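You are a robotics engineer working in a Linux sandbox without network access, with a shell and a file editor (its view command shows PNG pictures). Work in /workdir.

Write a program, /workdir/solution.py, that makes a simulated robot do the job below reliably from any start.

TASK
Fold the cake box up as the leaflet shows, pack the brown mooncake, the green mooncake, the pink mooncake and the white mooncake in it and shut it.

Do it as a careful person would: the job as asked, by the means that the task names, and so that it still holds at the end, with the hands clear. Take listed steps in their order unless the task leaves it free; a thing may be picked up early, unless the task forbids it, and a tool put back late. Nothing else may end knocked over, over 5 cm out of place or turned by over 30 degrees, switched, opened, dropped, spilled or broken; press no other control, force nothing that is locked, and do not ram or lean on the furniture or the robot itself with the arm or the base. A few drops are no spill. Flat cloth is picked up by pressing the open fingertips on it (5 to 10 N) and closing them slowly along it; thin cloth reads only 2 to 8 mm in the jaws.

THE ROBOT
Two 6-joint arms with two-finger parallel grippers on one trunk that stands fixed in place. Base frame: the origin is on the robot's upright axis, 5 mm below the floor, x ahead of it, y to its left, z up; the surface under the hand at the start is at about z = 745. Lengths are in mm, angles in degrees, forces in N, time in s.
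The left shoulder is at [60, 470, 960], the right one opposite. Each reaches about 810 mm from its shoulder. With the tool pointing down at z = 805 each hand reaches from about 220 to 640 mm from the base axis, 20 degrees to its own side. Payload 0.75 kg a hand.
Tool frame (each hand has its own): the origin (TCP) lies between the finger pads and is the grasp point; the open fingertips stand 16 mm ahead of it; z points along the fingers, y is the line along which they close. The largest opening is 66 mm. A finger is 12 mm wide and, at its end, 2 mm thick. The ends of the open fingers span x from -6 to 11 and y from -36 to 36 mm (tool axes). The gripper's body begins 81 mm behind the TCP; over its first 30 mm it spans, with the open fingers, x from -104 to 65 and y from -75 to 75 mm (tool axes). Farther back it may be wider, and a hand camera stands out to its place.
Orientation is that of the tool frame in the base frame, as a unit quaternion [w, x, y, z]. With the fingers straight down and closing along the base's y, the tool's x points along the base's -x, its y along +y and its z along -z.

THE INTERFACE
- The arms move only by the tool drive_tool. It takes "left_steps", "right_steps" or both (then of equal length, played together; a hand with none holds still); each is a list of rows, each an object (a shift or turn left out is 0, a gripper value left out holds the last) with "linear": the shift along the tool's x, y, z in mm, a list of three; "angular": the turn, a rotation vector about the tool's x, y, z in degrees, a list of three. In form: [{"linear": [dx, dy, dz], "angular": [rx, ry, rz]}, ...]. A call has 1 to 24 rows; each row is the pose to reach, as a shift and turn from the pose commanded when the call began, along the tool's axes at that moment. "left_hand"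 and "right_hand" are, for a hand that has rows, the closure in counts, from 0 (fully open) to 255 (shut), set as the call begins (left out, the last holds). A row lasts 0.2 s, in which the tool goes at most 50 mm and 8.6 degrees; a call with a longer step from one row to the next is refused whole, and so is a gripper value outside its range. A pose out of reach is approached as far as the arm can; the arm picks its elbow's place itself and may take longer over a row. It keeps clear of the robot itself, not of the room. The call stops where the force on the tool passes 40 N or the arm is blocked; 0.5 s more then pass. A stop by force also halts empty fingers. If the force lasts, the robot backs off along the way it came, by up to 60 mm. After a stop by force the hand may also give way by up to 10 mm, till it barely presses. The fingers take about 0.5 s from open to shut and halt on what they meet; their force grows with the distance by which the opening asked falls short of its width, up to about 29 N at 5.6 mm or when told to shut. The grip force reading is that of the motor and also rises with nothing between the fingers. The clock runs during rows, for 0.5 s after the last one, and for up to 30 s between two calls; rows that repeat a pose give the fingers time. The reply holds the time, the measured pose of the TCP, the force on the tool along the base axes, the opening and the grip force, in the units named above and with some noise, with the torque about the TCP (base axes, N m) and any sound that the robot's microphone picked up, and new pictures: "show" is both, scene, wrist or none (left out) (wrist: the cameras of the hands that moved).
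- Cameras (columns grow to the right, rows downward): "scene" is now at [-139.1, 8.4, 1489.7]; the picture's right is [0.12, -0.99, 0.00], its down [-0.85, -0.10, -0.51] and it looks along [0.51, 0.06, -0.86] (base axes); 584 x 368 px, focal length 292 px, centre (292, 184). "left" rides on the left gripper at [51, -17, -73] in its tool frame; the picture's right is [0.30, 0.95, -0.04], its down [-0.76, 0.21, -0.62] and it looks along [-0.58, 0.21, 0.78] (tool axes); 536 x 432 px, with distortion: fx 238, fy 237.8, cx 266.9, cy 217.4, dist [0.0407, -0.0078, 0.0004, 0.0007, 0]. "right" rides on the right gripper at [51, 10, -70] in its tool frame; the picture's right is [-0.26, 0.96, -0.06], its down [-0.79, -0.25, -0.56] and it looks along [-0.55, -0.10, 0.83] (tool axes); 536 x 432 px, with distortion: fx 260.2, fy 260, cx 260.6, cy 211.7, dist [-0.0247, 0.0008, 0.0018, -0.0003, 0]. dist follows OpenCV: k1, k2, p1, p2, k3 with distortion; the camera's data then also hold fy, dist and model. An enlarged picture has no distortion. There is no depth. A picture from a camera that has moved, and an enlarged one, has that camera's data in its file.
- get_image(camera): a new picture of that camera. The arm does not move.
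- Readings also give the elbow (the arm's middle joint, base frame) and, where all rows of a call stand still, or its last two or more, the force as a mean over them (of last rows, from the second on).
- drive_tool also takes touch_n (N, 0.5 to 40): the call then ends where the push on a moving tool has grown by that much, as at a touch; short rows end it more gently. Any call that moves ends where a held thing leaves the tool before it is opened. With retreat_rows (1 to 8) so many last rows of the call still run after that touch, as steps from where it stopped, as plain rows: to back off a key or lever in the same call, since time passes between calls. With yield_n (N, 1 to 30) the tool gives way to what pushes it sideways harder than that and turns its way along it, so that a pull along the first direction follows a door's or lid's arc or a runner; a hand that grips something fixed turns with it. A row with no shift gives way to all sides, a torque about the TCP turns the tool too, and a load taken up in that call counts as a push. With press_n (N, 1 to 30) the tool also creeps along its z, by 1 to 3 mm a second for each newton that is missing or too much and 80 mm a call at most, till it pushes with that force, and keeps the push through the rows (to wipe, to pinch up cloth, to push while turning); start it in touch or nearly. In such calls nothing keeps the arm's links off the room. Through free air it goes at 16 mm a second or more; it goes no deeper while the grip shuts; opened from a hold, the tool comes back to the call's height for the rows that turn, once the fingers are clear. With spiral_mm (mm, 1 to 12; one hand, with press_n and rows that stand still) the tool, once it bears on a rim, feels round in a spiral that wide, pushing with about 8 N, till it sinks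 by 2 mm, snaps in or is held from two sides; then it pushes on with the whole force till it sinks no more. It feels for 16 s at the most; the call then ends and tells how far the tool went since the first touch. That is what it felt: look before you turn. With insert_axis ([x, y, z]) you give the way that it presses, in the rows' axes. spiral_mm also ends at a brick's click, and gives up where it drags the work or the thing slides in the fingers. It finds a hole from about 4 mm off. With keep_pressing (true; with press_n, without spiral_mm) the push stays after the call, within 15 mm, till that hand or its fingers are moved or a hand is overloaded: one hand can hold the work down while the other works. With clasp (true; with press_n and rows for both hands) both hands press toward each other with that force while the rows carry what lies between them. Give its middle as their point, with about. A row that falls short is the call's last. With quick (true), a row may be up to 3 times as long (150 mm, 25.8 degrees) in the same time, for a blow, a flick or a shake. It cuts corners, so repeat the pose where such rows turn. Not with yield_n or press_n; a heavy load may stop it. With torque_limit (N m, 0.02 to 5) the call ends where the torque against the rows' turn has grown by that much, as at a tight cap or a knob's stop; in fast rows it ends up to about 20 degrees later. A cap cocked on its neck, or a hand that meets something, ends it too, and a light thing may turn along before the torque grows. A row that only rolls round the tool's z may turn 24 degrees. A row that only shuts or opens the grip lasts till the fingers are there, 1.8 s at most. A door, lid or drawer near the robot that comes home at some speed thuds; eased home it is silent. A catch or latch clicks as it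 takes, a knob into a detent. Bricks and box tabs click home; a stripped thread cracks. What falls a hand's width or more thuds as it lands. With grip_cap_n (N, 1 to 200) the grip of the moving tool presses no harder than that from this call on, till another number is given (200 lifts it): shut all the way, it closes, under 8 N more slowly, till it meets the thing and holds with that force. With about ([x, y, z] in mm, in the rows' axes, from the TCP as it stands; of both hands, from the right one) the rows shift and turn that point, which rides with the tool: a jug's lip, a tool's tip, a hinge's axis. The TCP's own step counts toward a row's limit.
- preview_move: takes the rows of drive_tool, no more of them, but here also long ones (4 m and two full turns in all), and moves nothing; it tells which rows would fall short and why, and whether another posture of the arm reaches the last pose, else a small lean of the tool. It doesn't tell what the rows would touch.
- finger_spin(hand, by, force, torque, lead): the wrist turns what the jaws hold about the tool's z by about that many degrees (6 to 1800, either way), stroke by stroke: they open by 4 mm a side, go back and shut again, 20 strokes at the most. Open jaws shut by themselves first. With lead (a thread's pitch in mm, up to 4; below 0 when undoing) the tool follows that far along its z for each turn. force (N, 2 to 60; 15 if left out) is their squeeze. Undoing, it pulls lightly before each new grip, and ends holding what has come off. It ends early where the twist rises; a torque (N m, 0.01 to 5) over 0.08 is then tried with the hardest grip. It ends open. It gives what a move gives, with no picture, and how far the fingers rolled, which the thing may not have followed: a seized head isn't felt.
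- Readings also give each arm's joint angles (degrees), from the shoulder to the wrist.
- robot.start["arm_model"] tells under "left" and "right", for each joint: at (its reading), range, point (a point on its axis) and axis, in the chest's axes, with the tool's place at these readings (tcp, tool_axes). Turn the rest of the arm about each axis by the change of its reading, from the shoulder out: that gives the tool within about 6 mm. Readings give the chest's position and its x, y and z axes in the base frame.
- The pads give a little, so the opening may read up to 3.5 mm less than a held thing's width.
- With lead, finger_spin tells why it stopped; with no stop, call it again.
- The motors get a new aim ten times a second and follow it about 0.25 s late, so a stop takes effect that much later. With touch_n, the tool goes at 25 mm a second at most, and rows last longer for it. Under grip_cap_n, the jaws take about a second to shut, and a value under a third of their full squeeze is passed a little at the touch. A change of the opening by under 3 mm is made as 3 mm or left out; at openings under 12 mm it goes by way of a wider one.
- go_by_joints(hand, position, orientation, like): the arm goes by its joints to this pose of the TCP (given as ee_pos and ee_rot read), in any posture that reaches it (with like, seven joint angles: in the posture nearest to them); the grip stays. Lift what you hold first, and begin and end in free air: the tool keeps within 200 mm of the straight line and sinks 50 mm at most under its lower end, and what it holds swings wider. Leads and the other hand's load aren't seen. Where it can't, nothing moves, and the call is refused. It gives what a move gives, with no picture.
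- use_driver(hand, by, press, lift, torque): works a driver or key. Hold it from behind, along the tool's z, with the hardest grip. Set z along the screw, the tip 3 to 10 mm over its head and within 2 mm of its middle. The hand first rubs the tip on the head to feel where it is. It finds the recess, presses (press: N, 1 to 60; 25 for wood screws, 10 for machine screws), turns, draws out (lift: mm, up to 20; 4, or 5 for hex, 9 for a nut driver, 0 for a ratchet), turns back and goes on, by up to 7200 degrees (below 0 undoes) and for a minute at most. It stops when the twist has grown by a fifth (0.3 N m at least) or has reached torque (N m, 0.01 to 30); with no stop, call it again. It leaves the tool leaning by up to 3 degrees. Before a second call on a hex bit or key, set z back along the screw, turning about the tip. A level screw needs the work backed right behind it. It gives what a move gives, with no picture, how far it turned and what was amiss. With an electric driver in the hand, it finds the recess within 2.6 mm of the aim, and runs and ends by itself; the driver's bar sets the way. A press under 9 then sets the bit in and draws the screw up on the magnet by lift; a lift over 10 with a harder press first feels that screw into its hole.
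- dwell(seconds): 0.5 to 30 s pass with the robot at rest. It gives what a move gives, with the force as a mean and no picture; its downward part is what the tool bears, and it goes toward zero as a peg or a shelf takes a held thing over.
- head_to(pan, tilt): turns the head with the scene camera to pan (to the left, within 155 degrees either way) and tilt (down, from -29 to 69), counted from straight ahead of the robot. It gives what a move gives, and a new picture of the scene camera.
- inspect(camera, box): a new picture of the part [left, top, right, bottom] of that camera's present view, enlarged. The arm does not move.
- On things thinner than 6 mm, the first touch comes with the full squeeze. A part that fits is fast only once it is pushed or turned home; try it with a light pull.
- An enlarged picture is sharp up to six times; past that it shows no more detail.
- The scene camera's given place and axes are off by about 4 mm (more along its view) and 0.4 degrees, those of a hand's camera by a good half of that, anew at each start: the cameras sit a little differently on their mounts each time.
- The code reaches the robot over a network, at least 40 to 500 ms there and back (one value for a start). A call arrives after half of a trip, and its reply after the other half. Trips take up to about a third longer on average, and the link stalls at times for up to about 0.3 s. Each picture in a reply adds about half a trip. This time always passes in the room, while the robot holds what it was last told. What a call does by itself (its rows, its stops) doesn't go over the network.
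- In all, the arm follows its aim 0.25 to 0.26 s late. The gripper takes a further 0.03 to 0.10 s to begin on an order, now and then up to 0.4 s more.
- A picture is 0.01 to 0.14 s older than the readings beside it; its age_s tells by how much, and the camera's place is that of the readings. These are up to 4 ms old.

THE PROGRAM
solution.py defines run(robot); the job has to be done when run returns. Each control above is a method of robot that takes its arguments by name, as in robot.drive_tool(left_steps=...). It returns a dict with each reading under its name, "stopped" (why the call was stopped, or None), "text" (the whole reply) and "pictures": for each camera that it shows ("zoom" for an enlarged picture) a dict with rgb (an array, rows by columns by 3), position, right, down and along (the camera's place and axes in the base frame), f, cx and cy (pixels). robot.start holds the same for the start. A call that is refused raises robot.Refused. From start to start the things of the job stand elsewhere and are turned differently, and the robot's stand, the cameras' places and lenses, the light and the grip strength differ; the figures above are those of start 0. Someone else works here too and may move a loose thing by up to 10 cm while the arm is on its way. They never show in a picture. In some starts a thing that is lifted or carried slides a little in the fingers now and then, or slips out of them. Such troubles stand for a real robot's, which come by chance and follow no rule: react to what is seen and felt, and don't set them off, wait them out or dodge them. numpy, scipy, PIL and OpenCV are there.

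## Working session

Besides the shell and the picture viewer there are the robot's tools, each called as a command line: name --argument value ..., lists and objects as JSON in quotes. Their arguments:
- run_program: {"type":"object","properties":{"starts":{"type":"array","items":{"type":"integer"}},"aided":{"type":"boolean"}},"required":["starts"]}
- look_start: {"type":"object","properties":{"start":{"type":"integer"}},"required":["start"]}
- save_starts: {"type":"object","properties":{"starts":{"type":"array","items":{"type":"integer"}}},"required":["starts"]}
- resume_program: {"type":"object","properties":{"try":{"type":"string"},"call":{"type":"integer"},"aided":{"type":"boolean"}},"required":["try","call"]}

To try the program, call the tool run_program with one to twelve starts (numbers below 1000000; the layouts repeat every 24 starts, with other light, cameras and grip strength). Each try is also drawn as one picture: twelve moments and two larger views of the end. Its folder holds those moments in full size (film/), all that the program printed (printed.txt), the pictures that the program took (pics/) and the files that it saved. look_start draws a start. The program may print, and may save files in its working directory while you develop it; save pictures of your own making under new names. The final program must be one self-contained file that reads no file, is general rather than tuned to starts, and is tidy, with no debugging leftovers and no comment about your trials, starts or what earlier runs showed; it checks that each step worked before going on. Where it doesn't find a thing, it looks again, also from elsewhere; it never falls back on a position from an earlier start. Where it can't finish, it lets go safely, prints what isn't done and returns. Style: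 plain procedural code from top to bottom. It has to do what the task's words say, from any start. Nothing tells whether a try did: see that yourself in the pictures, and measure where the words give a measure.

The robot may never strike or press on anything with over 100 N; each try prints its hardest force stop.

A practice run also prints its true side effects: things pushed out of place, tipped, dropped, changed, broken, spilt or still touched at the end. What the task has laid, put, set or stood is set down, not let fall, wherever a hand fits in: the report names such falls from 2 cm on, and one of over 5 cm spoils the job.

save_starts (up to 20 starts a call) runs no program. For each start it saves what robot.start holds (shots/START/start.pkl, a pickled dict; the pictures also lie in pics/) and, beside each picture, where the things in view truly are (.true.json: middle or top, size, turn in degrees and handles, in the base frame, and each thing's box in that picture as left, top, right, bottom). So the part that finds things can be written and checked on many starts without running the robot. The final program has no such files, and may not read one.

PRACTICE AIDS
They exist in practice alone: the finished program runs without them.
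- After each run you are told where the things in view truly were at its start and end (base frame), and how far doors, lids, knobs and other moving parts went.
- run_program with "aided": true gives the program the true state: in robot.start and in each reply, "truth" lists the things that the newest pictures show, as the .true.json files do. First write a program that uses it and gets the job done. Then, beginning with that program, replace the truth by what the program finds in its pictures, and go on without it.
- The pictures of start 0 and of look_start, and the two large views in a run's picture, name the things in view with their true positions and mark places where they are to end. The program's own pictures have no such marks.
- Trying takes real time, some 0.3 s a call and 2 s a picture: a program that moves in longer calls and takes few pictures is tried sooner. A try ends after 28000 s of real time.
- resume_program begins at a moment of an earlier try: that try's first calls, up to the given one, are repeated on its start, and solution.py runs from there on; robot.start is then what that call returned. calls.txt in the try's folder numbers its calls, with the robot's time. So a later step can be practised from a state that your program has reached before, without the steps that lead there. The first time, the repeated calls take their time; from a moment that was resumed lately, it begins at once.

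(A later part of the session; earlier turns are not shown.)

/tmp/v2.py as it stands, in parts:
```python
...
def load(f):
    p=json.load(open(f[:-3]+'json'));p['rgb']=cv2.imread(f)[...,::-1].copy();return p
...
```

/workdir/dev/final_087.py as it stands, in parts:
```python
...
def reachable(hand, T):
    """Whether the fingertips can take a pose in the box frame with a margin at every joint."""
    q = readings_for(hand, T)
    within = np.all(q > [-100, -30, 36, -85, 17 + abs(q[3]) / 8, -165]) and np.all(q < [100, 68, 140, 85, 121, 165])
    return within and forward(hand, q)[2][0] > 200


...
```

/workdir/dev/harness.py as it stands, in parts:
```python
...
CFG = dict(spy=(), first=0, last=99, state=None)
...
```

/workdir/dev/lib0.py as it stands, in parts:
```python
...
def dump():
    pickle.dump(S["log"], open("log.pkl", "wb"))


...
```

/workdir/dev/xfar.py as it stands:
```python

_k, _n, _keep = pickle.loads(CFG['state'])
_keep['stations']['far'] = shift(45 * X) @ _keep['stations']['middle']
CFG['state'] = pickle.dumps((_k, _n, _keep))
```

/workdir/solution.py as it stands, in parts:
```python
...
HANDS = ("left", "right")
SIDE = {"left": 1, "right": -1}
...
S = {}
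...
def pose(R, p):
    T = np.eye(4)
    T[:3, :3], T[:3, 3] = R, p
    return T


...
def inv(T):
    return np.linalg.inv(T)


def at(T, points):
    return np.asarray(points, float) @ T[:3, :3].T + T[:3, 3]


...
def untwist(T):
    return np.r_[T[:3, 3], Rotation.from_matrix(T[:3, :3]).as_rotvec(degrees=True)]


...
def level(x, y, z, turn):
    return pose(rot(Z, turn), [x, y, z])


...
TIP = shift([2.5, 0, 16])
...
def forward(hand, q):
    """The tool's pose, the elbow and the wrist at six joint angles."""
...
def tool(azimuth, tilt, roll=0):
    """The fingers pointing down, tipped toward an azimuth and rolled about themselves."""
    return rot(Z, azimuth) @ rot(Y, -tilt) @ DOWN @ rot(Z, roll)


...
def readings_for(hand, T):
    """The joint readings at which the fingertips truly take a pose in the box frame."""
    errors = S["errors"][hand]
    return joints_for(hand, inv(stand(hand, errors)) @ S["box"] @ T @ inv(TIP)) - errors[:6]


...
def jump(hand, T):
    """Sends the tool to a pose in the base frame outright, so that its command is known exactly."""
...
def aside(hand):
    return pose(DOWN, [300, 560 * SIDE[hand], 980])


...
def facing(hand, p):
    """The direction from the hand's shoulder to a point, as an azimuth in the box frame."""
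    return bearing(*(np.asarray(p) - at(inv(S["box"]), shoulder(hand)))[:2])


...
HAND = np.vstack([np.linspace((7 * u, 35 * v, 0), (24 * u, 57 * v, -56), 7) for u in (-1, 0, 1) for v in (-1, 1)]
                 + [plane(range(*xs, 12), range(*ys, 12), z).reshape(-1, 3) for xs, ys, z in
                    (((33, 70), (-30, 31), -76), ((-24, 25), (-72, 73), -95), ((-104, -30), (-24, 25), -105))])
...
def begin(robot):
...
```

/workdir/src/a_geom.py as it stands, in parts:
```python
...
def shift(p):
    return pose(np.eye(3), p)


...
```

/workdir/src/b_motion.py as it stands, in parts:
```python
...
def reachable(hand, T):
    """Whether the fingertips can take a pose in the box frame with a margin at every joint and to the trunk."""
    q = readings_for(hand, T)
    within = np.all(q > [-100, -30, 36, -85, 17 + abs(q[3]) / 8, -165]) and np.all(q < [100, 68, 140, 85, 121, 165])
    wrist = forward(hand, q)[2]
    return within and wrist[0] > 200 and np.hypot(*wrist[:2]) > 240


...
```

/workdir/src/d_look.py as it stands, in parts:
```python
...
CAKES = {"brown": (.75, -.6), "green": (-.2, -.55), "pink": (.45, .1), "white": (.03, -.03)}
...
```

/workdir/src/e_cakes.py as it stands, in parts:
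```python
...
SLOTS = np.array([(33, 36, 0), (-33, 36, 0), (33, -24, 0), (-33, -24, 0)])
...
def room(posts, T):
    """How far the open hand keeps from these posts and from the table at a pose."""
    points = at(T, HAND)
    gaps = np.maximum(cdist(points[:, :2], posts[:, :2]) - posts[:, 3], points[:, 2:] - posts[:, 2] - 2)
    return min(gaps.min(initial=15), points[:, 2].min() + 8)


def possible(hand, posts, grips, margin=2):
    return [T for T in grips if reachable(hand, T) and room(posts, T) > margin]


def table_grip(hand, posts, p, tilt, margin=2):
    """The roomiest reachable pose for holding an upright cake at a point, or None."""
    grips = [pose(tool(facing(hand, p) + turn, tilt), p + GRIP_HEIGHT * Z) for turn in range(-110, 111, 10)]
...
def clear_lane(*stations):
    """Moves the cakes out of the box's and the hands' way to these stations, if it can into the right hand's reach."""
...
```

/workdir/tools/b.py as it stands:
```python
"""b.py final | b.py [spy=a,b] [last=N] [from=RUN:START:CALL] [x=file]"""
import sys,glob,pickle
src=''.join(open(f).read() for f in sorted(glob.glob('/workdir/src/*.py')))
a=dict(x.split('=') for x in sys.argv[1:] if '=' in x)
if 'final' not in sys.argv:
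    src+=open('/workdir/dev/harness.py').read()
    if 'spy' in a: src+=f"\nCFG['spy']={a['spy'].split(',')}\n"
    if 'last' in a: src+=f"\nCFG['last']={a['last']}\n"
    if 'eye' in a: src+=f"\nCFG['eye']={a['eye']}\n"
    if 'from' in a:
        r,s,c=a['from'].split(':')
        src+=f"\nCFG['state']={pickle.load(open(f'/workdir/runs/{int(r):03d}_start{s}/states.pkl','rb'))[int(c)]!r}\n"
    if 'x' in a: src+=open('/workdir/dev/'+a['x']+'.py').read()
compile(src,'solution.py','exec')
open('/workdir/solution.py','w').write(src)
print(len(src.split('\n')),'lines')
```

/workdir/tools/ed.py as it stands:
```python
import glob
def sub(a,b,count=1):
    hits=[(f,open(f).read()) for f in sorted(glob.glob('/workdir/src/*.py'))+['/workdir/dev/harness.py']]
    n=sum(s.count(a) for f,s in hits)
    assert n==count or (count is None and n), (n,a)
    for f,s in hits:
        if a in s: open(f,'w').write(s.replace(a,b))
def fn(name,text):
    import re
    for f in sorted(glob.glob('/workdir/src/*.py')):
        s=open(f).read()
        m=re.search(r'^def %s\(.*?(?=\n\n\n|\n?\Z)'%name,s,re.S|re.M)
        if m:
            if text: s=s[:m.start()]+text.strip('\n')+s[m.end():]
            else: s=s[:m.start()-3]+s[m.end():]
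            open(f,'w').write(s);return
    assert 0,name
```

```bash
cd /workdir && grep -E ' S | K |!!|==|push_lid|drag_box|shut_lid' runs/092_start4819/report.txt | sed -E 's/(green|pink|white) [0-9,()-]+ ?//g; s/(LF|RF|LS|RS|LB|RB|FW|WT|IW)-?[0-9]+(\([0-9-]+\))? //g' | cut -c1-120; python3 tools/b.py from=91:4819:264 x=xfar last=2
```

```text
702 S brown 246,-75(2,1) 
717 S brown 270,-140(3,1) 
732 S brown 416,13(4,2) 
747 S brown 416,13(4,2) 
762 S brown 416,13(4,2) 
777 S brown 416,13(4,2) 
777 == step 7 t1889 real 2475
782 . push_lid:1654 | l -20.5,331.7,189.2 e -0.5,1.7,-0.9 g0/25 F -1,1,-1 | BW41 FL60 box -2,-2,-1 y-0 t0
784 . push_lid:1655 | l -19.2,228.5,92.6 e 0.8,0.6,-0.6 g0/25 F -4,4,1 | LW88 RW87 FL60 box -2,-2,-1 y-0 t0
786 . push_lid:1656 | l -21.0,77.1,73.3 e -1.0,-1.0,3.4 g0/25 F 3,-1,-1 | r 33.0,-74.6,46.2 e 3.0,-1.6,-0.8 g12/4 F 1,-1
813 L shut_lid:1728 t1986 at 375,-27,-3 m0.01 BW90 LID95 LW88 RW88 FL89 | box -2,-1,-1 y-0 t0
813 == step 8 t1986 real 2625
1975 lines
```

resume_program --try "091_start4819" --call 264 --aided true

```text
start 4819: the program ran to its end; ended at 1143 s after 201 calls; force stops 0; side effects: none; picture: runs/093_start4819/film.png
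truly, at the start (base frame, mm): cake box middle [445.0, 139.0, 735.0], turned -22.0 degrees; brown mooncake middle [321.0, -91.0, 747.0], turned 128.0 degrees; cake box inside top [445.0, 141.0, 736.0], turned -22.0 degrees; green mooncake middle [432.0, -260.0, 747.0], turned 152.0 degrees; pink mooncake middle [500.0, -95.0, 747.0], turned -105.0 degrees; white mooncake middle [281.0, -143.0, 747.0], turned -46.0 degrees; cake box left front ear middle [302.0, 87.0, 735.0], turned to -0.0 degrees (shut 90.0, open 0.0); cake box left side middle [341.0, 182.0, 735.0], turned to -0.0 degrees (shut 90.0, open 0.0); cake box front wall middle [406.0, 45.0, 735.0], turned to -0.0 degrees (shut 90.0, open 0.0); cake box wall top middle [395.0, 18.0, 735.0], turned to -0.0 degrees (shut 90.0, open 0.0); cake box inner wall middle [384.0, -8.0, 735.0], turned to -0.0 degrees (shut 90.0, open 0.0); cake box left back ear middle [380.0, 276.0, 735.0], turned to 0.0 degrees (shut 90.0, open 0.0); cake box back wall middle [483.0, 234.0, 735.0], turned to -0.0 degrees (shut 90.0, open 0.0); cake box right front ear middle [509.0, 2.0, 735.0], turned to -0.0 degrees (shut 90.0, open 0.0); cake box right side middle [548.0, 97.0, 735.0], turned to -0.0 degrees (shut 90.0, open 0.0); cake box right back ear middle [587.0, 191.0, 735.0], turned to 0.0 degrees (shut 90.0, open 0.0)
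truly, at the end (base frame, mm): cake box middle [383.0, -15.0, 735.0], turned -2.0 degrees; brown mooncake middle [288.0, -250.0, 747.0], turned 108.0 degrees; cake box inside top [383.0, -13.0, 736.0], turned -2.0 degrees; green mooncake middle [487.0, -342.0, 747.0], turned 170.0 degrees; pink mooncake middle [488.0, -261.0, 747.0], turned -79.0 degrees; white mooncake middle [536.0, -401.0, 747.0], turned -174.0 degrees; cake box lid flap middle [393.0, 276.0, 735.0], turned to 0.1 degrees (shut 90.0, open 0.0); cake box left lid wing middle [288.0, 191.0, 735.0], turned to 0.1 degrees (shut 90.0, open 0.0)
truly, parts that move: cake box left front ear turns from 90 (shut) to 0 (open) degrees: -0 at the start, -17.7 to 147.2 on the way, 84.5 at the end; cake box left side turns from 90 (shut) to 0 (open) degrees: -0 at the start, -0 to 142.6 on the way, 81.3 at the end; cake box front wall turns from 90 (shut) to 0 (open) degrees: -0 at the start, -2.3 to 0.4 on the way, -0.4 at the end; cake box wall top turns from 90 (shut) to 0 (open) degrees: -0 at the start, -0.1 to 0.4 on the way, 0.2 at the end; cake box inner wall turns from 90 (shut) to 0 (open) degrees: -0 at the start, -0 to 1.2 on the way, 0.2 at the end; cake box left back ear turns from 90 (shut) to 0 (open) degrees: 0 at the start, -17.7 to 148.1 on the way, 85.3 at the end; cake box back wall turns from 90 (shut) to 0 (open) degrees: -0 at the start, -2.5 to 0.6 on the way, 0.1 at the end; cake box right front ear turns from 90 (shut) to 0 (open) degrees: -0 at the start, -16.8 to 147 on the way, 85.4 at the end
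done
```

```bash
cd /workdir && grep -E ' S | K |!!|==| L move_box| L fold' runs/093_start4819/report.txt | sed -E 's/(green|pink|white) [0-9,()-]+ ?//g; s/ \| box.*//' | cut -c1-110 | head -24
```

```text
269 S brown 246,-75(2,1) 
272 !! carry:1067  right hand out of reach, approached as far as the arm can: row 6 (row 6: the arm would meet
272 !! attempt failed carry a pose was out of reach
283 S brown 246,-75(2,1)* 
286 !! carry:1067  right hand out of reach, approached as far as the arm can: row 8 (row 8: the arm would meet
286 !! attempt failed carry a pose was out of reach
288 !! let_go:425  right hand out of reach, approached as far as the arm can: row 1 (row 1: the arm would meet
297 S brown 246,-75(2,1)* 
300 !! carry:1067  right hand out of reach, approached as far as the arm can: row 6 (row 6: the arm would meet
300 !! attempt failed carry a pose was out of reach
301 !! let_go:425  right hand out of reach, approached as far as the arm can: row 1 (row 1: the arm would meet
302 !! let_go:425  right hand out of reach, approached as far as the arm can: row 1 (row 1: the arm would meet
311 S brown 246,-75(2,1)* 
314 !! carry:1067  right hand out of reach, approached as far as the arm can: row 6 (row 6: the arm would meet
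314 !! attempt failed carry a pose was out of reach
316 !! let_go:425  right hand out of reach, approached as far as the arm can: row 1 (row 1: the arm would meet
325 S brown 246,-75(2,1)* 
328 !! carry:1067  right hand out of reach, approached as far as the arm can: row 6 (row 6: the arm would meet
328 !! attempt failed carry a pose was out of reach
339 S brown 246,-75(2,1)* 
342 !! carry:1067  right hand out of reach, approached as far as the arm can: row 6 (row 6: the arm would meet
342 !! attempt failed carry a pose was out of reach
344 !! let_go:425  right hand out of reach, approached as far as the arm can: row 1 (row 1: the arm would meet
353 S brown 246,-75(2,1)* 
```

```bash
cd /workdir && cat src/*.py > solution.py && cat >> solution.py <<'EOF'


def run(robot):
    import pickle
    begin(robot)
    S["box"] = level(0, 0, 737, 0)
    rng, out = np.random.default_rng(0), []
    for hand in HANDS:
        T0 = pose(tool(-45 * SIDE[hand], 15), [380, 150 * SIDE[hand], 860])
        jump(hand, T0)
        n = 0
        while n < 350:
            p = np.array([rng.uniform(215, 370), SIDE[hand] * rng.uniform(-220, 330), rng.choice([12, 62, 102])])
            T = pose(tool(facing(hand, p) + rng.uniform(-70, 70), rng.choice([10, 20, 28, 36])), p)
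            q = readings_for(hand, T)
            w = forward(hand, q)[2]
            if 185 < w[0] < 275 and 36 < q[2] < 140 and q[1] < 68 and abs(q[3]) < 85 and q[4] > 17 + abs(q[3]) / 8:
                n += 1
                v = untwist(inv(T0) @ S["box"] @ T @ inv(TIP)).tolist()
                r = robot.preview_move(**{hand + "_steps": [{"linear": v[:3], "angular": v[3:]}]})
                out.append((hand, q, r["text"]))
        jump(hand, aside(hand))
    pickle.dump(out, open("prev.pkl", "wb"))
EOF
```

```text
(no output)
```

resume_program --try "091_start4819" --call 0 --aided true

```text
refused: call: 1 to 1759 in that try
```

resume_program --try "091_start4819" --call 2

```text
start 4819: the program crashed; ended at 5 s after 0 calls; force stops 0; side effects: none; picture: runs/094_start4819/film.png
truly, at the start (base frame, mm): cake box middle [445.0, 139.0, 735.0], turned -22.0 degrees; brown mooncake middle [321.0, -91.0, 747.0], turned 128.0 degrees; cake box inside top [445.0, 141.0, 736.0], turned -22.0 degrees; green mooncake middle [432.0, -260.0, 747.0], turned 152.0 degrees; pink mooncake middle [500.0, -95.0, 747.0], turned -105.0 degrees; white mooncake middle [281.0, -143.0, 747.0], turned -46.0 degrees; cake box left front ear middle [302.0, 87.0, 735.0], turned to -0.0 degrees (shut 90.0, open 0.0); cake box left side middle [341.0, 182.0, 735.0], turned to -0.0 degrees (shut 90.0, open 0.0); cake box front wall middle [406.0, 45.0, 735.0], turned to -0.0 degrees (shut 90.0, open 0.0); cake box wall top middle [395.0, 18.0, 735.0], turned to -0.0 degrees (shut 90.0, open 0.0); cake box inner wall middle [384.0, -8.0, 735.0], turned to -0.0 degrees (shut 90.0, open 0.0); cake box left back ear middle [380.0, 276.0, 735.0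], turned to 0.0 degrees (shut 90.0, open 0.0); cake box back wall middle [483.0, 234.0, 735.0], turned to -0.0 degrees (shut 90.0, open 0.0); cake box right front ear middle [509.0, 2.0, 735.0], turned to -0.0 degrees (shut 90.0, open 0.0); cake box right side middle [548.0, 97.0, 735.0], turned to -0.0 degrees (shut 90.0, open 0.0); cake box right back ear middle [587.0, 191.0, 735.0], turned to 0.0 degrees (shut 90.0, open 0.0)
truly, at the end (base frame, mm): cake box middle [445.0, 139.0, 735.0], turned -22.0 degrees; brown mooncake middle [321.0, -91.0, 747.0], turned 128.0 degrees; cake box inside top [445.0, 141.0, 736.0], turned -22.0 degrees; green mooncake middle [432.0, -260.0, 747.0], turned 152.0 degrees; pink mooncake middle [500.0, -95.0, 747.0], turned -105.0 degrees; white mooncake middle [281.0, -143.0, 747.0], turned -46.0 degrees; cake box left lid wing middle [428.0, 365.0, 735.0], turned to 0.0 degrees (shut 90.0, open 0.0); cake box left back ear middle [380.0, 276.0, 735.0], turned to 0.0 degrees (shut 90.0, open 0.0); cake box lid flap middle [555.0, 409.0, 735.0], turned to 0.0 degrees (shut 90.0, open 0.0); cake box lid middle [520.0, 324.0, 735.0], turned to 0.0 degrees (shut 90.0, open 0.0); cake box back wall middle [483.0, 234.0, 735.0], turned to -0.0 degrees (shut 90.0, open 0.0); cake box left side middle [341.0, 182.0, 735.0], turned to -0.0 degrees (shut 90.0, open 0.0)
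truly, parts that move: cake box left front ear turns from 90 (shut) to 0 (open) degrees: -0 at the start, -0 to -0 on the way, -0 at the end; cake box left side turns from 90 (shut) to 0 (open) degrees: -0 at the start, -0 to -0 on the way, -0 at the end; cake box front wall turns from 90 (shut) to 0 (open) degrees: -0 at the start, -0 to -0 on the way, -0 at the end; cake box wall top turns from 90 (shut) to 0 (open) degrees: -0 at the start, -0 to -0 on the way, -0 at the end; cake box inner wall turns from 90 (shut) to 0 (open) degrees: -0 at the start, -0 to -0 on the way, -0 at the end; cake box left back ear turns from 90 (shut) to 0 (open) degrees: 0 at the start, 0 to 0 on the way, 0 at the end; cake box back wall turns from 90 (shut) to 0 (open) degrees: -0 at the start, -0 to -0 on the way, -0 at the end; cake box right front ear turns from 90 (shut) to 0 (open) degrees: -0 at the start, -0 to -0 on the way, -0 at the end
Traceback (most recent call last):
  File "solution.py", line 1784, in run
    begin(robot)
    ~~~~~^^^^^^^
  File "solution.py", line 1753, in begin
    S["mount"] = {hand: inv(read_pose(hand)) @ stated_pose(robot.start["pictures"][hand]) for hand in HANDS}
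                                                           ~~~~~~~~~~~~~~~~~~~~~~~^^^^^^
KeyError: 'left'
```

```bash
cd /workdir && sed -i 's/^    S\["mount"\] = {hand: inv(read_pose.*/    pass/' solution.py && grep -c 'S\["mount"\] = {hand' solution.py src/g_run.py
```

```text
solution.py:0
src/g_run.py:1
```

resume_program --try "091_start4819" --call 2

```text
start 4819: the program ran to its end; ended at 411 s after 706 calls; force stops 0; side effects: none; picture: runs/095_start4819/film.png
truly, at the start (base frame, mm): cake box middle [445.0, 139.0, 735.0], turned -22.0 degrees; brown mooncake middle [321.0, -91.0, 747.0], turned 128.0 degrees; cake box inside top [445.0, 141.0, 736.0], turned -22.0 degrees; green mooncake middle [432.0, -260.0, 747.0], turned 152.0 degrees; pink mooncake middle [500.0, -95.0, 747.0], turned -105.0 degrees; white mooncake middle [281.0, -143.0, 747.0], turned -46.0 degrees; cake box left front ear middle [302.0, 87.0, 735.0], turned to -0.0 degrees (shut 90.0, open 0.0); cake box left side middle [341.0, 182.0, 735.0], turned to -0.0 degrees (shut 90.0, open 0.0); cake box front wall middle [406.0, 45.0, 735.0], turned to -0.0 degrees (shut 90.0, open 0.0); cake box wall top middle [395.0, 18.0, 735.0], turned to -0.0 degrees (shut 90.0, open 0.0); cake box inner wall middle [384.0, -8.0, 735.0], turned to -0.0 degrees (shut 90.0, open 0.0); cake box left back ear middle [380.0, 276.0, 735.0], turned to 0.0 degrees (shut 90.0, open 0.0); cake box back wall middle [483.0, 234.0, 735.0], turned to -0.0 degrees (shut 90.0, open 0.0); cake box right front ear middle [509.0, 2.0, 735.0], turned to -0.0 degrees (shut 90.0, open 0.0); cake box right side middle [548.0, 97.0, 735.0], turned to -0.0 degrees (shut 90.0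, open 0.0); cake box right back ear middle [587.0, 191.0, 735.0], turned to 0.0 degrees (shut 90.0, open 0.0)
truly, at the end (base frame, mm): cake box middle [445.0, 139.0, 735.0], turned -22.0 degrees; brown mooncake middle [321.0, -91.0, 747.0], turned 128.0 degrees; cake box inside top [445.0, 141.0, 736.0], turned -22.0 degrees; green mooncake middle [432.0, -260.0, 747.0], turned 152.0 degrees; pink mooncake middle [500.0, -95.0, 747.0], turned -105.0 degrees; white mooncake middle [281.0, -143.0, 747.0], turned -46.0 degrees; cake box left lid wing middle [428.0, 365.0, 735.0], turned to 0.0 degrees (shut 90.0, open 0.0); cake box left back ear middle [380.0, 276.0, 735.0], turned to 0.0 degrees (shut 90.0, open 0.0); cake box lid flap middle [555.0, 409.0, 735.0], turned to 0.0 degrees (shut 90.0, open 0.0); cake box lid middle [520.0, 324.0, 735.0], turned to 0.0 degrees (shut 90.0, open 0.0); cake box back wall middle [483.0, 234.0, 735.0], turned to -0.0 degrees (shut 90.0, open 0.0); cake box left side middle [341.0, 182.0, 735.0], turned to -0.0 degrees (shut 90.0, open 0.0)
truly, parts that move: cake box left front ear turns from 90 (shut) to 0 (open) degrees: -0 at the start, -0 to -0 on the way, -0 at the end; cake box left side turns from 90 (shut) to 0 (open) degrees: -0 at the start, -0 to -0 on the way, -0 at the end; cake box front wall turns from 90 (shut) to 0 (open) degrees: -0 at the start, -0 to -0 on the way, -0 at the end; cake box wall top turns from 90 (shut) to 0 (open) degrees: -0 at the start, -0 to -0 on the way, -0 at the end; cake box inner wall turns from 90 (shut) to 0 (open) degrees: -0 at the start, -0 to -0 on the way, -0 at the end; cake box left back ear turns from 90 (shut) to 0 (open) degrees: 0 at the start, 0 to 0 on the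 way, 0 at the end; cake box back wall turns from 90 (shut) to 0 (open) degrees: -0 at the start, -0 to -0 on the way, -0 at the end; cake box right front ear turns from 90 (shut) to 0 (open) degrees: -0 at the start, -0 to -0 on the way, -0 at the end
```

```bash
cd /workdir && cp dev/final_087.py solution.py && cat > /tmp/v.py <<'EOF'
import glob,pickle,numpy as np,collections,re
exec(''.join(open(f).read() for f in sorted(glob.glob('/workdir/src/*.py'))))
O=pickle.load(open('/workdir/runs/095_start4819/prev.pkl','rb'))
R=[]
for h,q,t in O:
    F,e,w=forward(h,q);P=at(F@TIP,HAND)
    R.append((w[0],abs(w[1]),w[2],P[:,0].min(),"body" in t))
R=np.array(R);print(len(R),int(R[:,4].sum()))
print('rows: wrist x; columns: hand nearest x from 110 by 20')
for x in range(185,275,10):
    print(x,*(f"{int(R[m,4].sum()):2d}/{m.sum():<2d}" for u in range(110,270,20) for m in [(R[:,0]>=x)&(R[:,0]<x+10)&(R[:,3]>=u)&(R[:,3]<u+20)]))
b=R[(R[:,4]>0)&(R[:,0]>205)&(R[:,3]>170)];print(b[np.argsort(-b[:,0])][:8,:4].round().tolist())
EOF
python3 /tmp/v.py
```

```text
700 91
rows: wrist x; columns: hand nearest x from 110 by 20
185  0/0   7/14  2/9   1/13  0/10  0/2   0/0   0/0 
195  0/0  15/25  4/15  1/9   0/13  0/7   0/0   0/0 
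205  0/0   7/12  6/17  0/11  0/10  0/12  0/1   0/0 
215  0/0   3/6   6/22  1/9   0/17  0/9   0/8   0/0 
225  0/0   3/5  10/22  1/20  0/13  0/11  0/8   0/5 
235  0/0   0/1  11/23  0/29  0/15  0/12  0/14  0/7 
245  0/0   1/2   2/11  2/22  0/29  0/15  0/11  0/4 
255  0/0   0/0   3/10  1/17  0/27  0/18  0/10  0/7 
265  0/0   0/0   4/5   0/14  0/18  0/29  0/10  0/4 
[[263.0, 17.0, 941.0, 178.0], [250.0, 32.0, 962.0, 173.0], [248.0, 182.0, 962.0, 176.0], [228.0, 78.0, 925.0, 178.0], [222.0, 1.0, 941.0, 172.0]]
```

```bash
cd /workdir && python3 - <<'EOF'
import sys;sys.path.insert(0,'tools')
from ed import *
sub('''with a margin at every joint and to the trunk."""''','''with a margin at every joint."""''')
sub('''    wrist = forward(hand, q)[2]
    return within and wrist[0] > 200 and np.hypot(*wrist[:2]) > 240
''','''    return within and forward(hand, q)[2][0] > 200
''')
fn('possible','''
def possible(hand, posts, grips, margin=2):
    """Those poses that the hand can take, clear of the robot's chest and of these posts."""
    return [T for T in grips
            if at(S["box"] @ T, HAND)[:, 0].min() > 178 and reachable(hand, T) and room(posts, T) > margin]
''')
EOF
python3 - <<'EOF'
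import glob,pickle,numpy as np
exec(''.join(open(f).read() for f in sorted(glob.glob('/workdir/src/*.py'))))
st=pickle.load(open('/workdir/runs/091_start4819/states.pkl','rb'))
k,n,keep=pickle.loads(st[264]);S.update(keep)
for c in ((230,-74),(246,-75),(263,-230),(230,-230),(281,-143),(290,-183),(293,4),(303,-58),(308,86),(312,213),(250,20)):
    p=np.r_[at(inv(S['box']),[*c,0])[:2],-3];s=''
    for h in ('right','left'):
      for tilt in (0,10,20,28,36):
        g=[(t,pose(tool(facing(h,p)+t,tilt),p+12*Z)) for t in range(-110,111,10)]
        s+=f" {sum(bool(possible(h,np.zeros((0,4)),[T])) for t,T in g):2d}/{sum(bool(reachable(h,T)) for t,T in g):<2d}"
      s+=' |'
    print(c,s)
EOF
```

```text
(230, -74)   0/23  0/22  0/9   6/8   7/8  |  0/23  0/13  0/10  5/8   5/6  |
(246, -75)   0/23  1/23  8/10  8/8   8/8  |  0/23  1/20  7/11  7/8   6/6  |
(263, -230)  20/23 12/19  6/10  7/9   6/7  |  0/0   0/0   0/0   0/0   0/0  |
(230, -230)   0/23  0/12  0/6   5/5   5/5  |  0/0   0/0   0/0   0/0   0/0  |
(281, -143)  21/23 23/23 16/16 10/10  8/8  |  0/0   0/0   7/7   8/8   4/4  |
(290, -183)  23/23 23/23 14/14 12/12  9/9  |  0/0   0/0   0/0   0/0   5/5  |
(293, 4)  23/23 23/23 23/23 18/18  9/9  | 23/23 23/23 23/23 10/10  8/8  |
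(303, -58)  23/23 23/23 23/23 16/16 11/11 | 23/23 23/23 19/19 15/15  5/5  |
(308, 86)   0/0  13/13 15/15 15/15  9/9  | 23/23 23/23 18/18 12/12  9/9  |
(312, 213)   0/0   0/0   0/0   0/0   0/0  | 23/23 23/23 12/12 12/12 10/10 |
(250, 20)   3/23  3/23  9/15  9/9   8/8  |  3/23  3/23  9/13  8/8   7/7  |
```

```bash
cd /workdir && cat dev/xfar.py > dev/xgap.py && cat >> dev/xgap.py <<'EOF'


def fold_ears():
    clear_lane("middle")
EOF
cat > dev/xneg.py <<'EOF'

_k, _n, _keep = pickle.loads(CFG['state'])
_keep['stations']['far'] = shift(45 * X) @ _keep['stations']['middle']
_keep['box'] = level(393, -29, _keep['box'][2, 3], -4)
_keep['cakes'] = {c: at(_keep['box'], s + 23 * Z) for c, s in zip(CAKES, SLOTS)}
CFG['state'] = pickle.dumps((7, 778, _keep))
_tuck, _first = tuck_lid, [1]


def tuck_lid():
    if _first:
        return _first.pop()
    _tuck()
EOF
python3 tools/b.py from=91:4819:264 x=xgap last=2
```

```text
1980 lines
```

resume_program --try "091_start4819" --call 264 --aided true

```text
start 4819: the program ran to its end; ended at 714 s after 20 calls; force stops 0; side effects: none; picture: runs/096_start4819/film.png
truly, at the start (base frame, mm): cake box middle [445.0, 139.0, 735.0], turned -22.0 degrees; brown mooncake middle [321.0, -91.0, 747.0], turned 128.0 degrees; cake box inside top [445.0, 141.0, 736.0], turned -22.0 degrees; green mooncake middle [432.0, -260.0, 747.0], turned 152.0 degrees; pink mooncake middle [500.0, -95.0, 747.0], turned -105.0 degrees; white mooncake middle [281.0, -143.0, 747.0], turned -46.0 degrees; cake box left front ear middle [302.0, 87.0, 735.0], turned to -0.0 degrees (shut 90.0, open 0.0); cake box left side middle [341.0, 182.0, 735.0], turned to -0.0 degrees (shut 90.0, open 0.0); cake box front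 wall middle [406.0, 45.0, 735.0], turned to -0.0 degrees (shut 90.0, open 0.0); cake box wall top middle [395.0, 18.0, 735.0], turned to -0.0 degrees (shut 90.0, open 0.0); cake box inner wall middle [384.0, -8.0, 735.0], turned to -0.0 degrees (shut 90.0, open 0.0); cake box left back ear middle [380.0, 276.0, 735.0], turned to 0.0 degrees (shut 90.0, open 0.0); cake box back wall middle [483.0, 234.0, 735.0], turned to -0.0 degrees (shut 90.0, open 0.0); cake box right front ear middle [509.0, 2.0, 735.0], turned to -0.0 degrees (shut 90.0, open 0.0); cake box right side middle [548.0, 97.0, 735.0], turned to -0.0 degrees (shut 90.0, open 0.0); cake box right back ear middle [587.0, 191.0, 735.0], turned to 0.0 degrees (shut 90.0, open 0.0)
truly, at the end (base frame, mm): cake box middle [407.0, 172.0, 735.0], turned -4.0 degrees; brown mooncake middle [288.0, -251.0, 747.0], turned 48.0 degrees; cake box inside top [407.0, 174.0, 736.0], turned -4.0 degrees; green mooncake middle [487.0, -342.0, 747.0], turned 170.0 degrees; pink mooncake middle [488.0, -261.0, 747.0], turned -79.0 degrees; white mooncake middle [536.0, -401.0, 747.0], turned -174.0 degrees; cake box lid flap middle [427.0, 463.0, 735.0], turned to 0.0 degrees (shut 90.0, open 0.0); cake box left lid wing middle [320.0, 382.0, 735.0], turned to 0.0 degrees (shut 90.0, open 0.0); cake box lid middle [421.0, 371.0, 735.0], turned to 0.0 degrees (shut 90.0, open 0.0); cake box left back ear middle [323.0, 280.0, 760.0], turned to -3.4 degrees (shut 90.0, open 0.0); cake box right lid wing middle [522.0, 367.0, 735.0], turned to 0.1 degrees (shut 90.0, open 0.0); cake box back wall middle [414.0, 274.0, 735.0], turned to -0.0 degrees (shut 90.0, open 0.0); cake box right back ear middle [505.0, 268.0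, 760.0], turned to -3.6 degrees (shut 90.0, open 0.0); cake box left side middle [317.0, 179.0, 760.0], turned to 82.9 degrees (shut 90.0, open 0.0)
truly, parts that move: cake box left front ear turns from 90 (shut) to 0 (open) degrees: -0 at the start, -3.4 to -0 on the way, -3.4 at the end; cake box left side turns from 90 (shut) to 0 (open) degrees: -0 at the start, -0 to 82.9 on the way, 82.9 at the end; cake box front wall turns from 90 (shut) to 0 (open) degrees: -0 at the start, -0 to 0.1 on the way, 0.1 at the end; cake box wall top turns from 90 (shut) to 0 (open) degrees: -0 at the start, -0 to -0 on the way, -0 at the end; cake box inner wall turns from 90 (shut) to 0 (open) degrees: -0 at the start, -0 to -0 on the way, 0 at the end; cake box left back ear turns from 90 (shut) to 0 (open) degrees: 0 at the start, -3.4 to 0 on the way, -3.4 at the end; cake box back wall turns from 90 (shut) to 0 (open) degrees: -0 at the start, -0 to -0 on the way, -0 at the end; cake box right front ear turns from 90 (shut) to 0 (open) degrees: -0 at the start, -3.7 to -0 on the way, -3.7 at the end
done
```

```bash
cd /workdir && grep -c '!!' runs/096_start4819/report.txt; python3 tools/b.py from=91:4819:698 x=xneg spy=push_lid
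```

```text
0
1985 lines
```

resume_program --try "088_start4819" --call 778 --aided true

```text
start 4819: the program ran to its end; ended at 2051 s after 55 calls; force stops 1, the hardest at 40 N; side effects: none; picture: runs/097_start4819/film.png
truly, at the start (base frame, mm): cake box middle [445.0, 139.0, 735.0], turned -22.0 degrees; brown mooncake middle [321.0, -91.0, 747.0], turned 128.0 degrees; cake box inside top [445.0, 141.0, 736.0], turned -22.0 degrees; green mooncake middle [432.0, -260.0, 747.0], turned 152.0 degrees; pink mooncake middle [500.0, -95.0, 747.0], turned -105.0 degrees; white mooncake middle [281.0, -143.0, 747.0], turned -46.0 degrees; cake box left front ear middle [302.0, 87.0, 735.0], turned to -0.0 degrees (shut 90.0, open 0.0); cake box left side middle [341.0, 182.0, 735.0], turned to -0.0 degrees (shut 90.0, open 0.0); cake box front wall middle [406.0, 45.0, 735.0], turned to -0.0 degrees (shut 90.0, open 0.0); cake box wall top middle [395.0, 18.0, 735.0], turned to -0.0 degrees (shut 90.0, open 0.0); cake box inner wall middle [384.0, -8.0, 735.0], turned to -0.0 degrees (shut 90.0, open 0.0); cake box left back ear middle [380.0, 276.0, 735.0], turned to 0.0 degrees (shut 90.0, open 0.0); cake box back wall middle [483.0, 234.0, 735.0], turned to -0.0 degrees (shut 90.0, open 0.0); cake box right front ear middle [509.0, 2.0, 735.0], turned to -0.0 degrees (shut 90.0, open 0.0); cake box right side middle [548.0, 97.0, 735.0], turned to -0.0 degrees (shut 90.0, open 0.0); cake box right back ear middle [587.0, 191.0, 735.0], turned to 0.0 degrees (shut 90.0, open 0.0)
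truly, at the end (base frame, mm): cake box middle [385.0, -28.0, 735.0], turned -3.0 degrees; brown mooncake middle [419.0, 6.0, 750.0], turned 150.0 degrees; cake box inside top [385.0, -26.0, 736.0], turned -3.0 degrees; pink mooncake middle [416.0, -54.0, 750.0], turned -18.0 degrees
truly, parts that move: cake box left front ear turns from 90 (shut) to 0 (open) degrees: -0 at the start, -19.3 to 147.7 on the way, 89.6 at the end; cake box left side turns from 90 (shut) to 0 (open) degrees: -0 at the start, -0 to 143.1 on the way, 89.1 at the end; cake box front wall turns from 90 (shut) to 0 (open) degrees: -0 at the start, -2.2 to 91.8 on the way, 89.5 at the end; cake box wall top turns from 90 (shut) to 0 (open) degrees: -0 at the start, -0.1 to 88.5 on the way, 83.8 at the end; cake box inner wall turns from 90 (shut) to 0 (open) degrees: -0 at the start, -0 to 123.5 on the way, 95.3 at the end; cake box left back ear turns from 90 (shut) to 0 (open) degrees: 0 at the start, -19.3 to 148.2 on the way, 89.5 at the end; cake box back wall turns from 90 (shut) to 0 (open) degrees: -0 at the start, -1.4 to 90.5 on the way, 88.3 at the end; cake box right front ear turns from 90 (shut) to 0 (open) degrees: -0 at the start, -14.3 to 148.5 on the way, 89.6 at the end
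done
```

```bash
cd /workdir && python3 tools/b.py final && cp solution.py dev/final_098.py && wc -l solution.py && awk 'length>120' solution.py | head && grep -n "truth\|open(\|pickle\|imwrite\|debug" solution.py | head; diff dev/final_087.py solution.py
```

```text
1781 lines
1780 solution.py
1019c1019,1021
<     return [T for T in grips if reachable(hand, T) and room(posts, T) > margin]
---
>     """Those poses that the hand can take, clear of the robot's chest and of these posts."""
>     return [T for T in grips
>             if at(S["box"] @ T, HAND)[:, 0].min() > 178 and reachable(hand, T) and room(posts, T) > margin]
1111c1113
<     picks = {tilt: table_grip(hand, posts, p, tilt) for tilt in (20, 28, 36)}
---
>     picks = {tilt: table_grip(hand, posts, p, tilt) for tilt in (10, 20, 28, 36)}
1131c1133
<                 yield cost + tilt + 300 * (hand == "left"), pick, shift(22 * sin(tilt - lean) * Z) @ put
---
>                 yield cost + abs(tilt - 20) + 300 * (hand == "left"), pick, shift(22 * sin(tilt - lean) * Z) @ put
1174,1175c1176,1178
<     if S["angles"]["front wall"] < 85:
<         lane.append(hull(at(S["stations"]["middle"], plane((-10, 55), (-335, -150), 0).reshape(-1, 3))))
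---
>     toward_robot, before_wall = ((-250, 0), (-110, 310)), ((-10, 55), (-335, -150))
>     for xs, ys in [toward_robot, before_wall] if S["angles"]["front wall"] < 85 else [toward_robot]:
>         lane.append(hull(at(S["stations"]["middle"], plane(xs, ys, 0).reshape(-1, 3))))
1228,1229c1231,1233
<     """Packs the cakes in their order; for one that lies too close behind the box, it draws the box back."""
<     for station in ("middle", "near"):
---
>     """Packs the cakes in their order; from one that lies too close beside the box, it draws the box away."""
>     station = "middle"
>     for _ in range(2):
1237a1242
>         station = "far" if any(cake_at(name)[0] < -90 for name in S["cakes"]) else "near"
1264c1269
<                      "middle": level(x, y, z, 0), "near": level(x - 45, y, z, 0)}
---
>                      "middle": level(x, y, z, 0), "near": level(x - 45, y, z, 0), "far": level(x + 45, y, z, 0)}
1642,1643c1647,1649
<     steps = [(0, 0, 185, 22), (0, 0, 125, 14), (38, 15, 110, 10), (48, 20, 75, 5), (58, 22, 45, 4), (72, 20, 25, 3),
<              (89, 12, 20, 3)]
---
>     under = np.clip(1.2 * (wall + bend), 14, 28)
>     steps = [(wall, bend, 185, under + 8), (wall, bend, 125, under), (38, 15, 110, 10), (48, 20, 75, 5),
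>              (58, 22, 45, 4), (72, 20, 25, 3), (89, 12, 20, 3)]
1723c1729
<         look({"back wall": (20, 92), "lid": (0, 100), "lid flap": (40, 96)})
---
>         look({"back wall": (20, 92), "lid": (-32, 100), "lid flap": (40, 96)})
```

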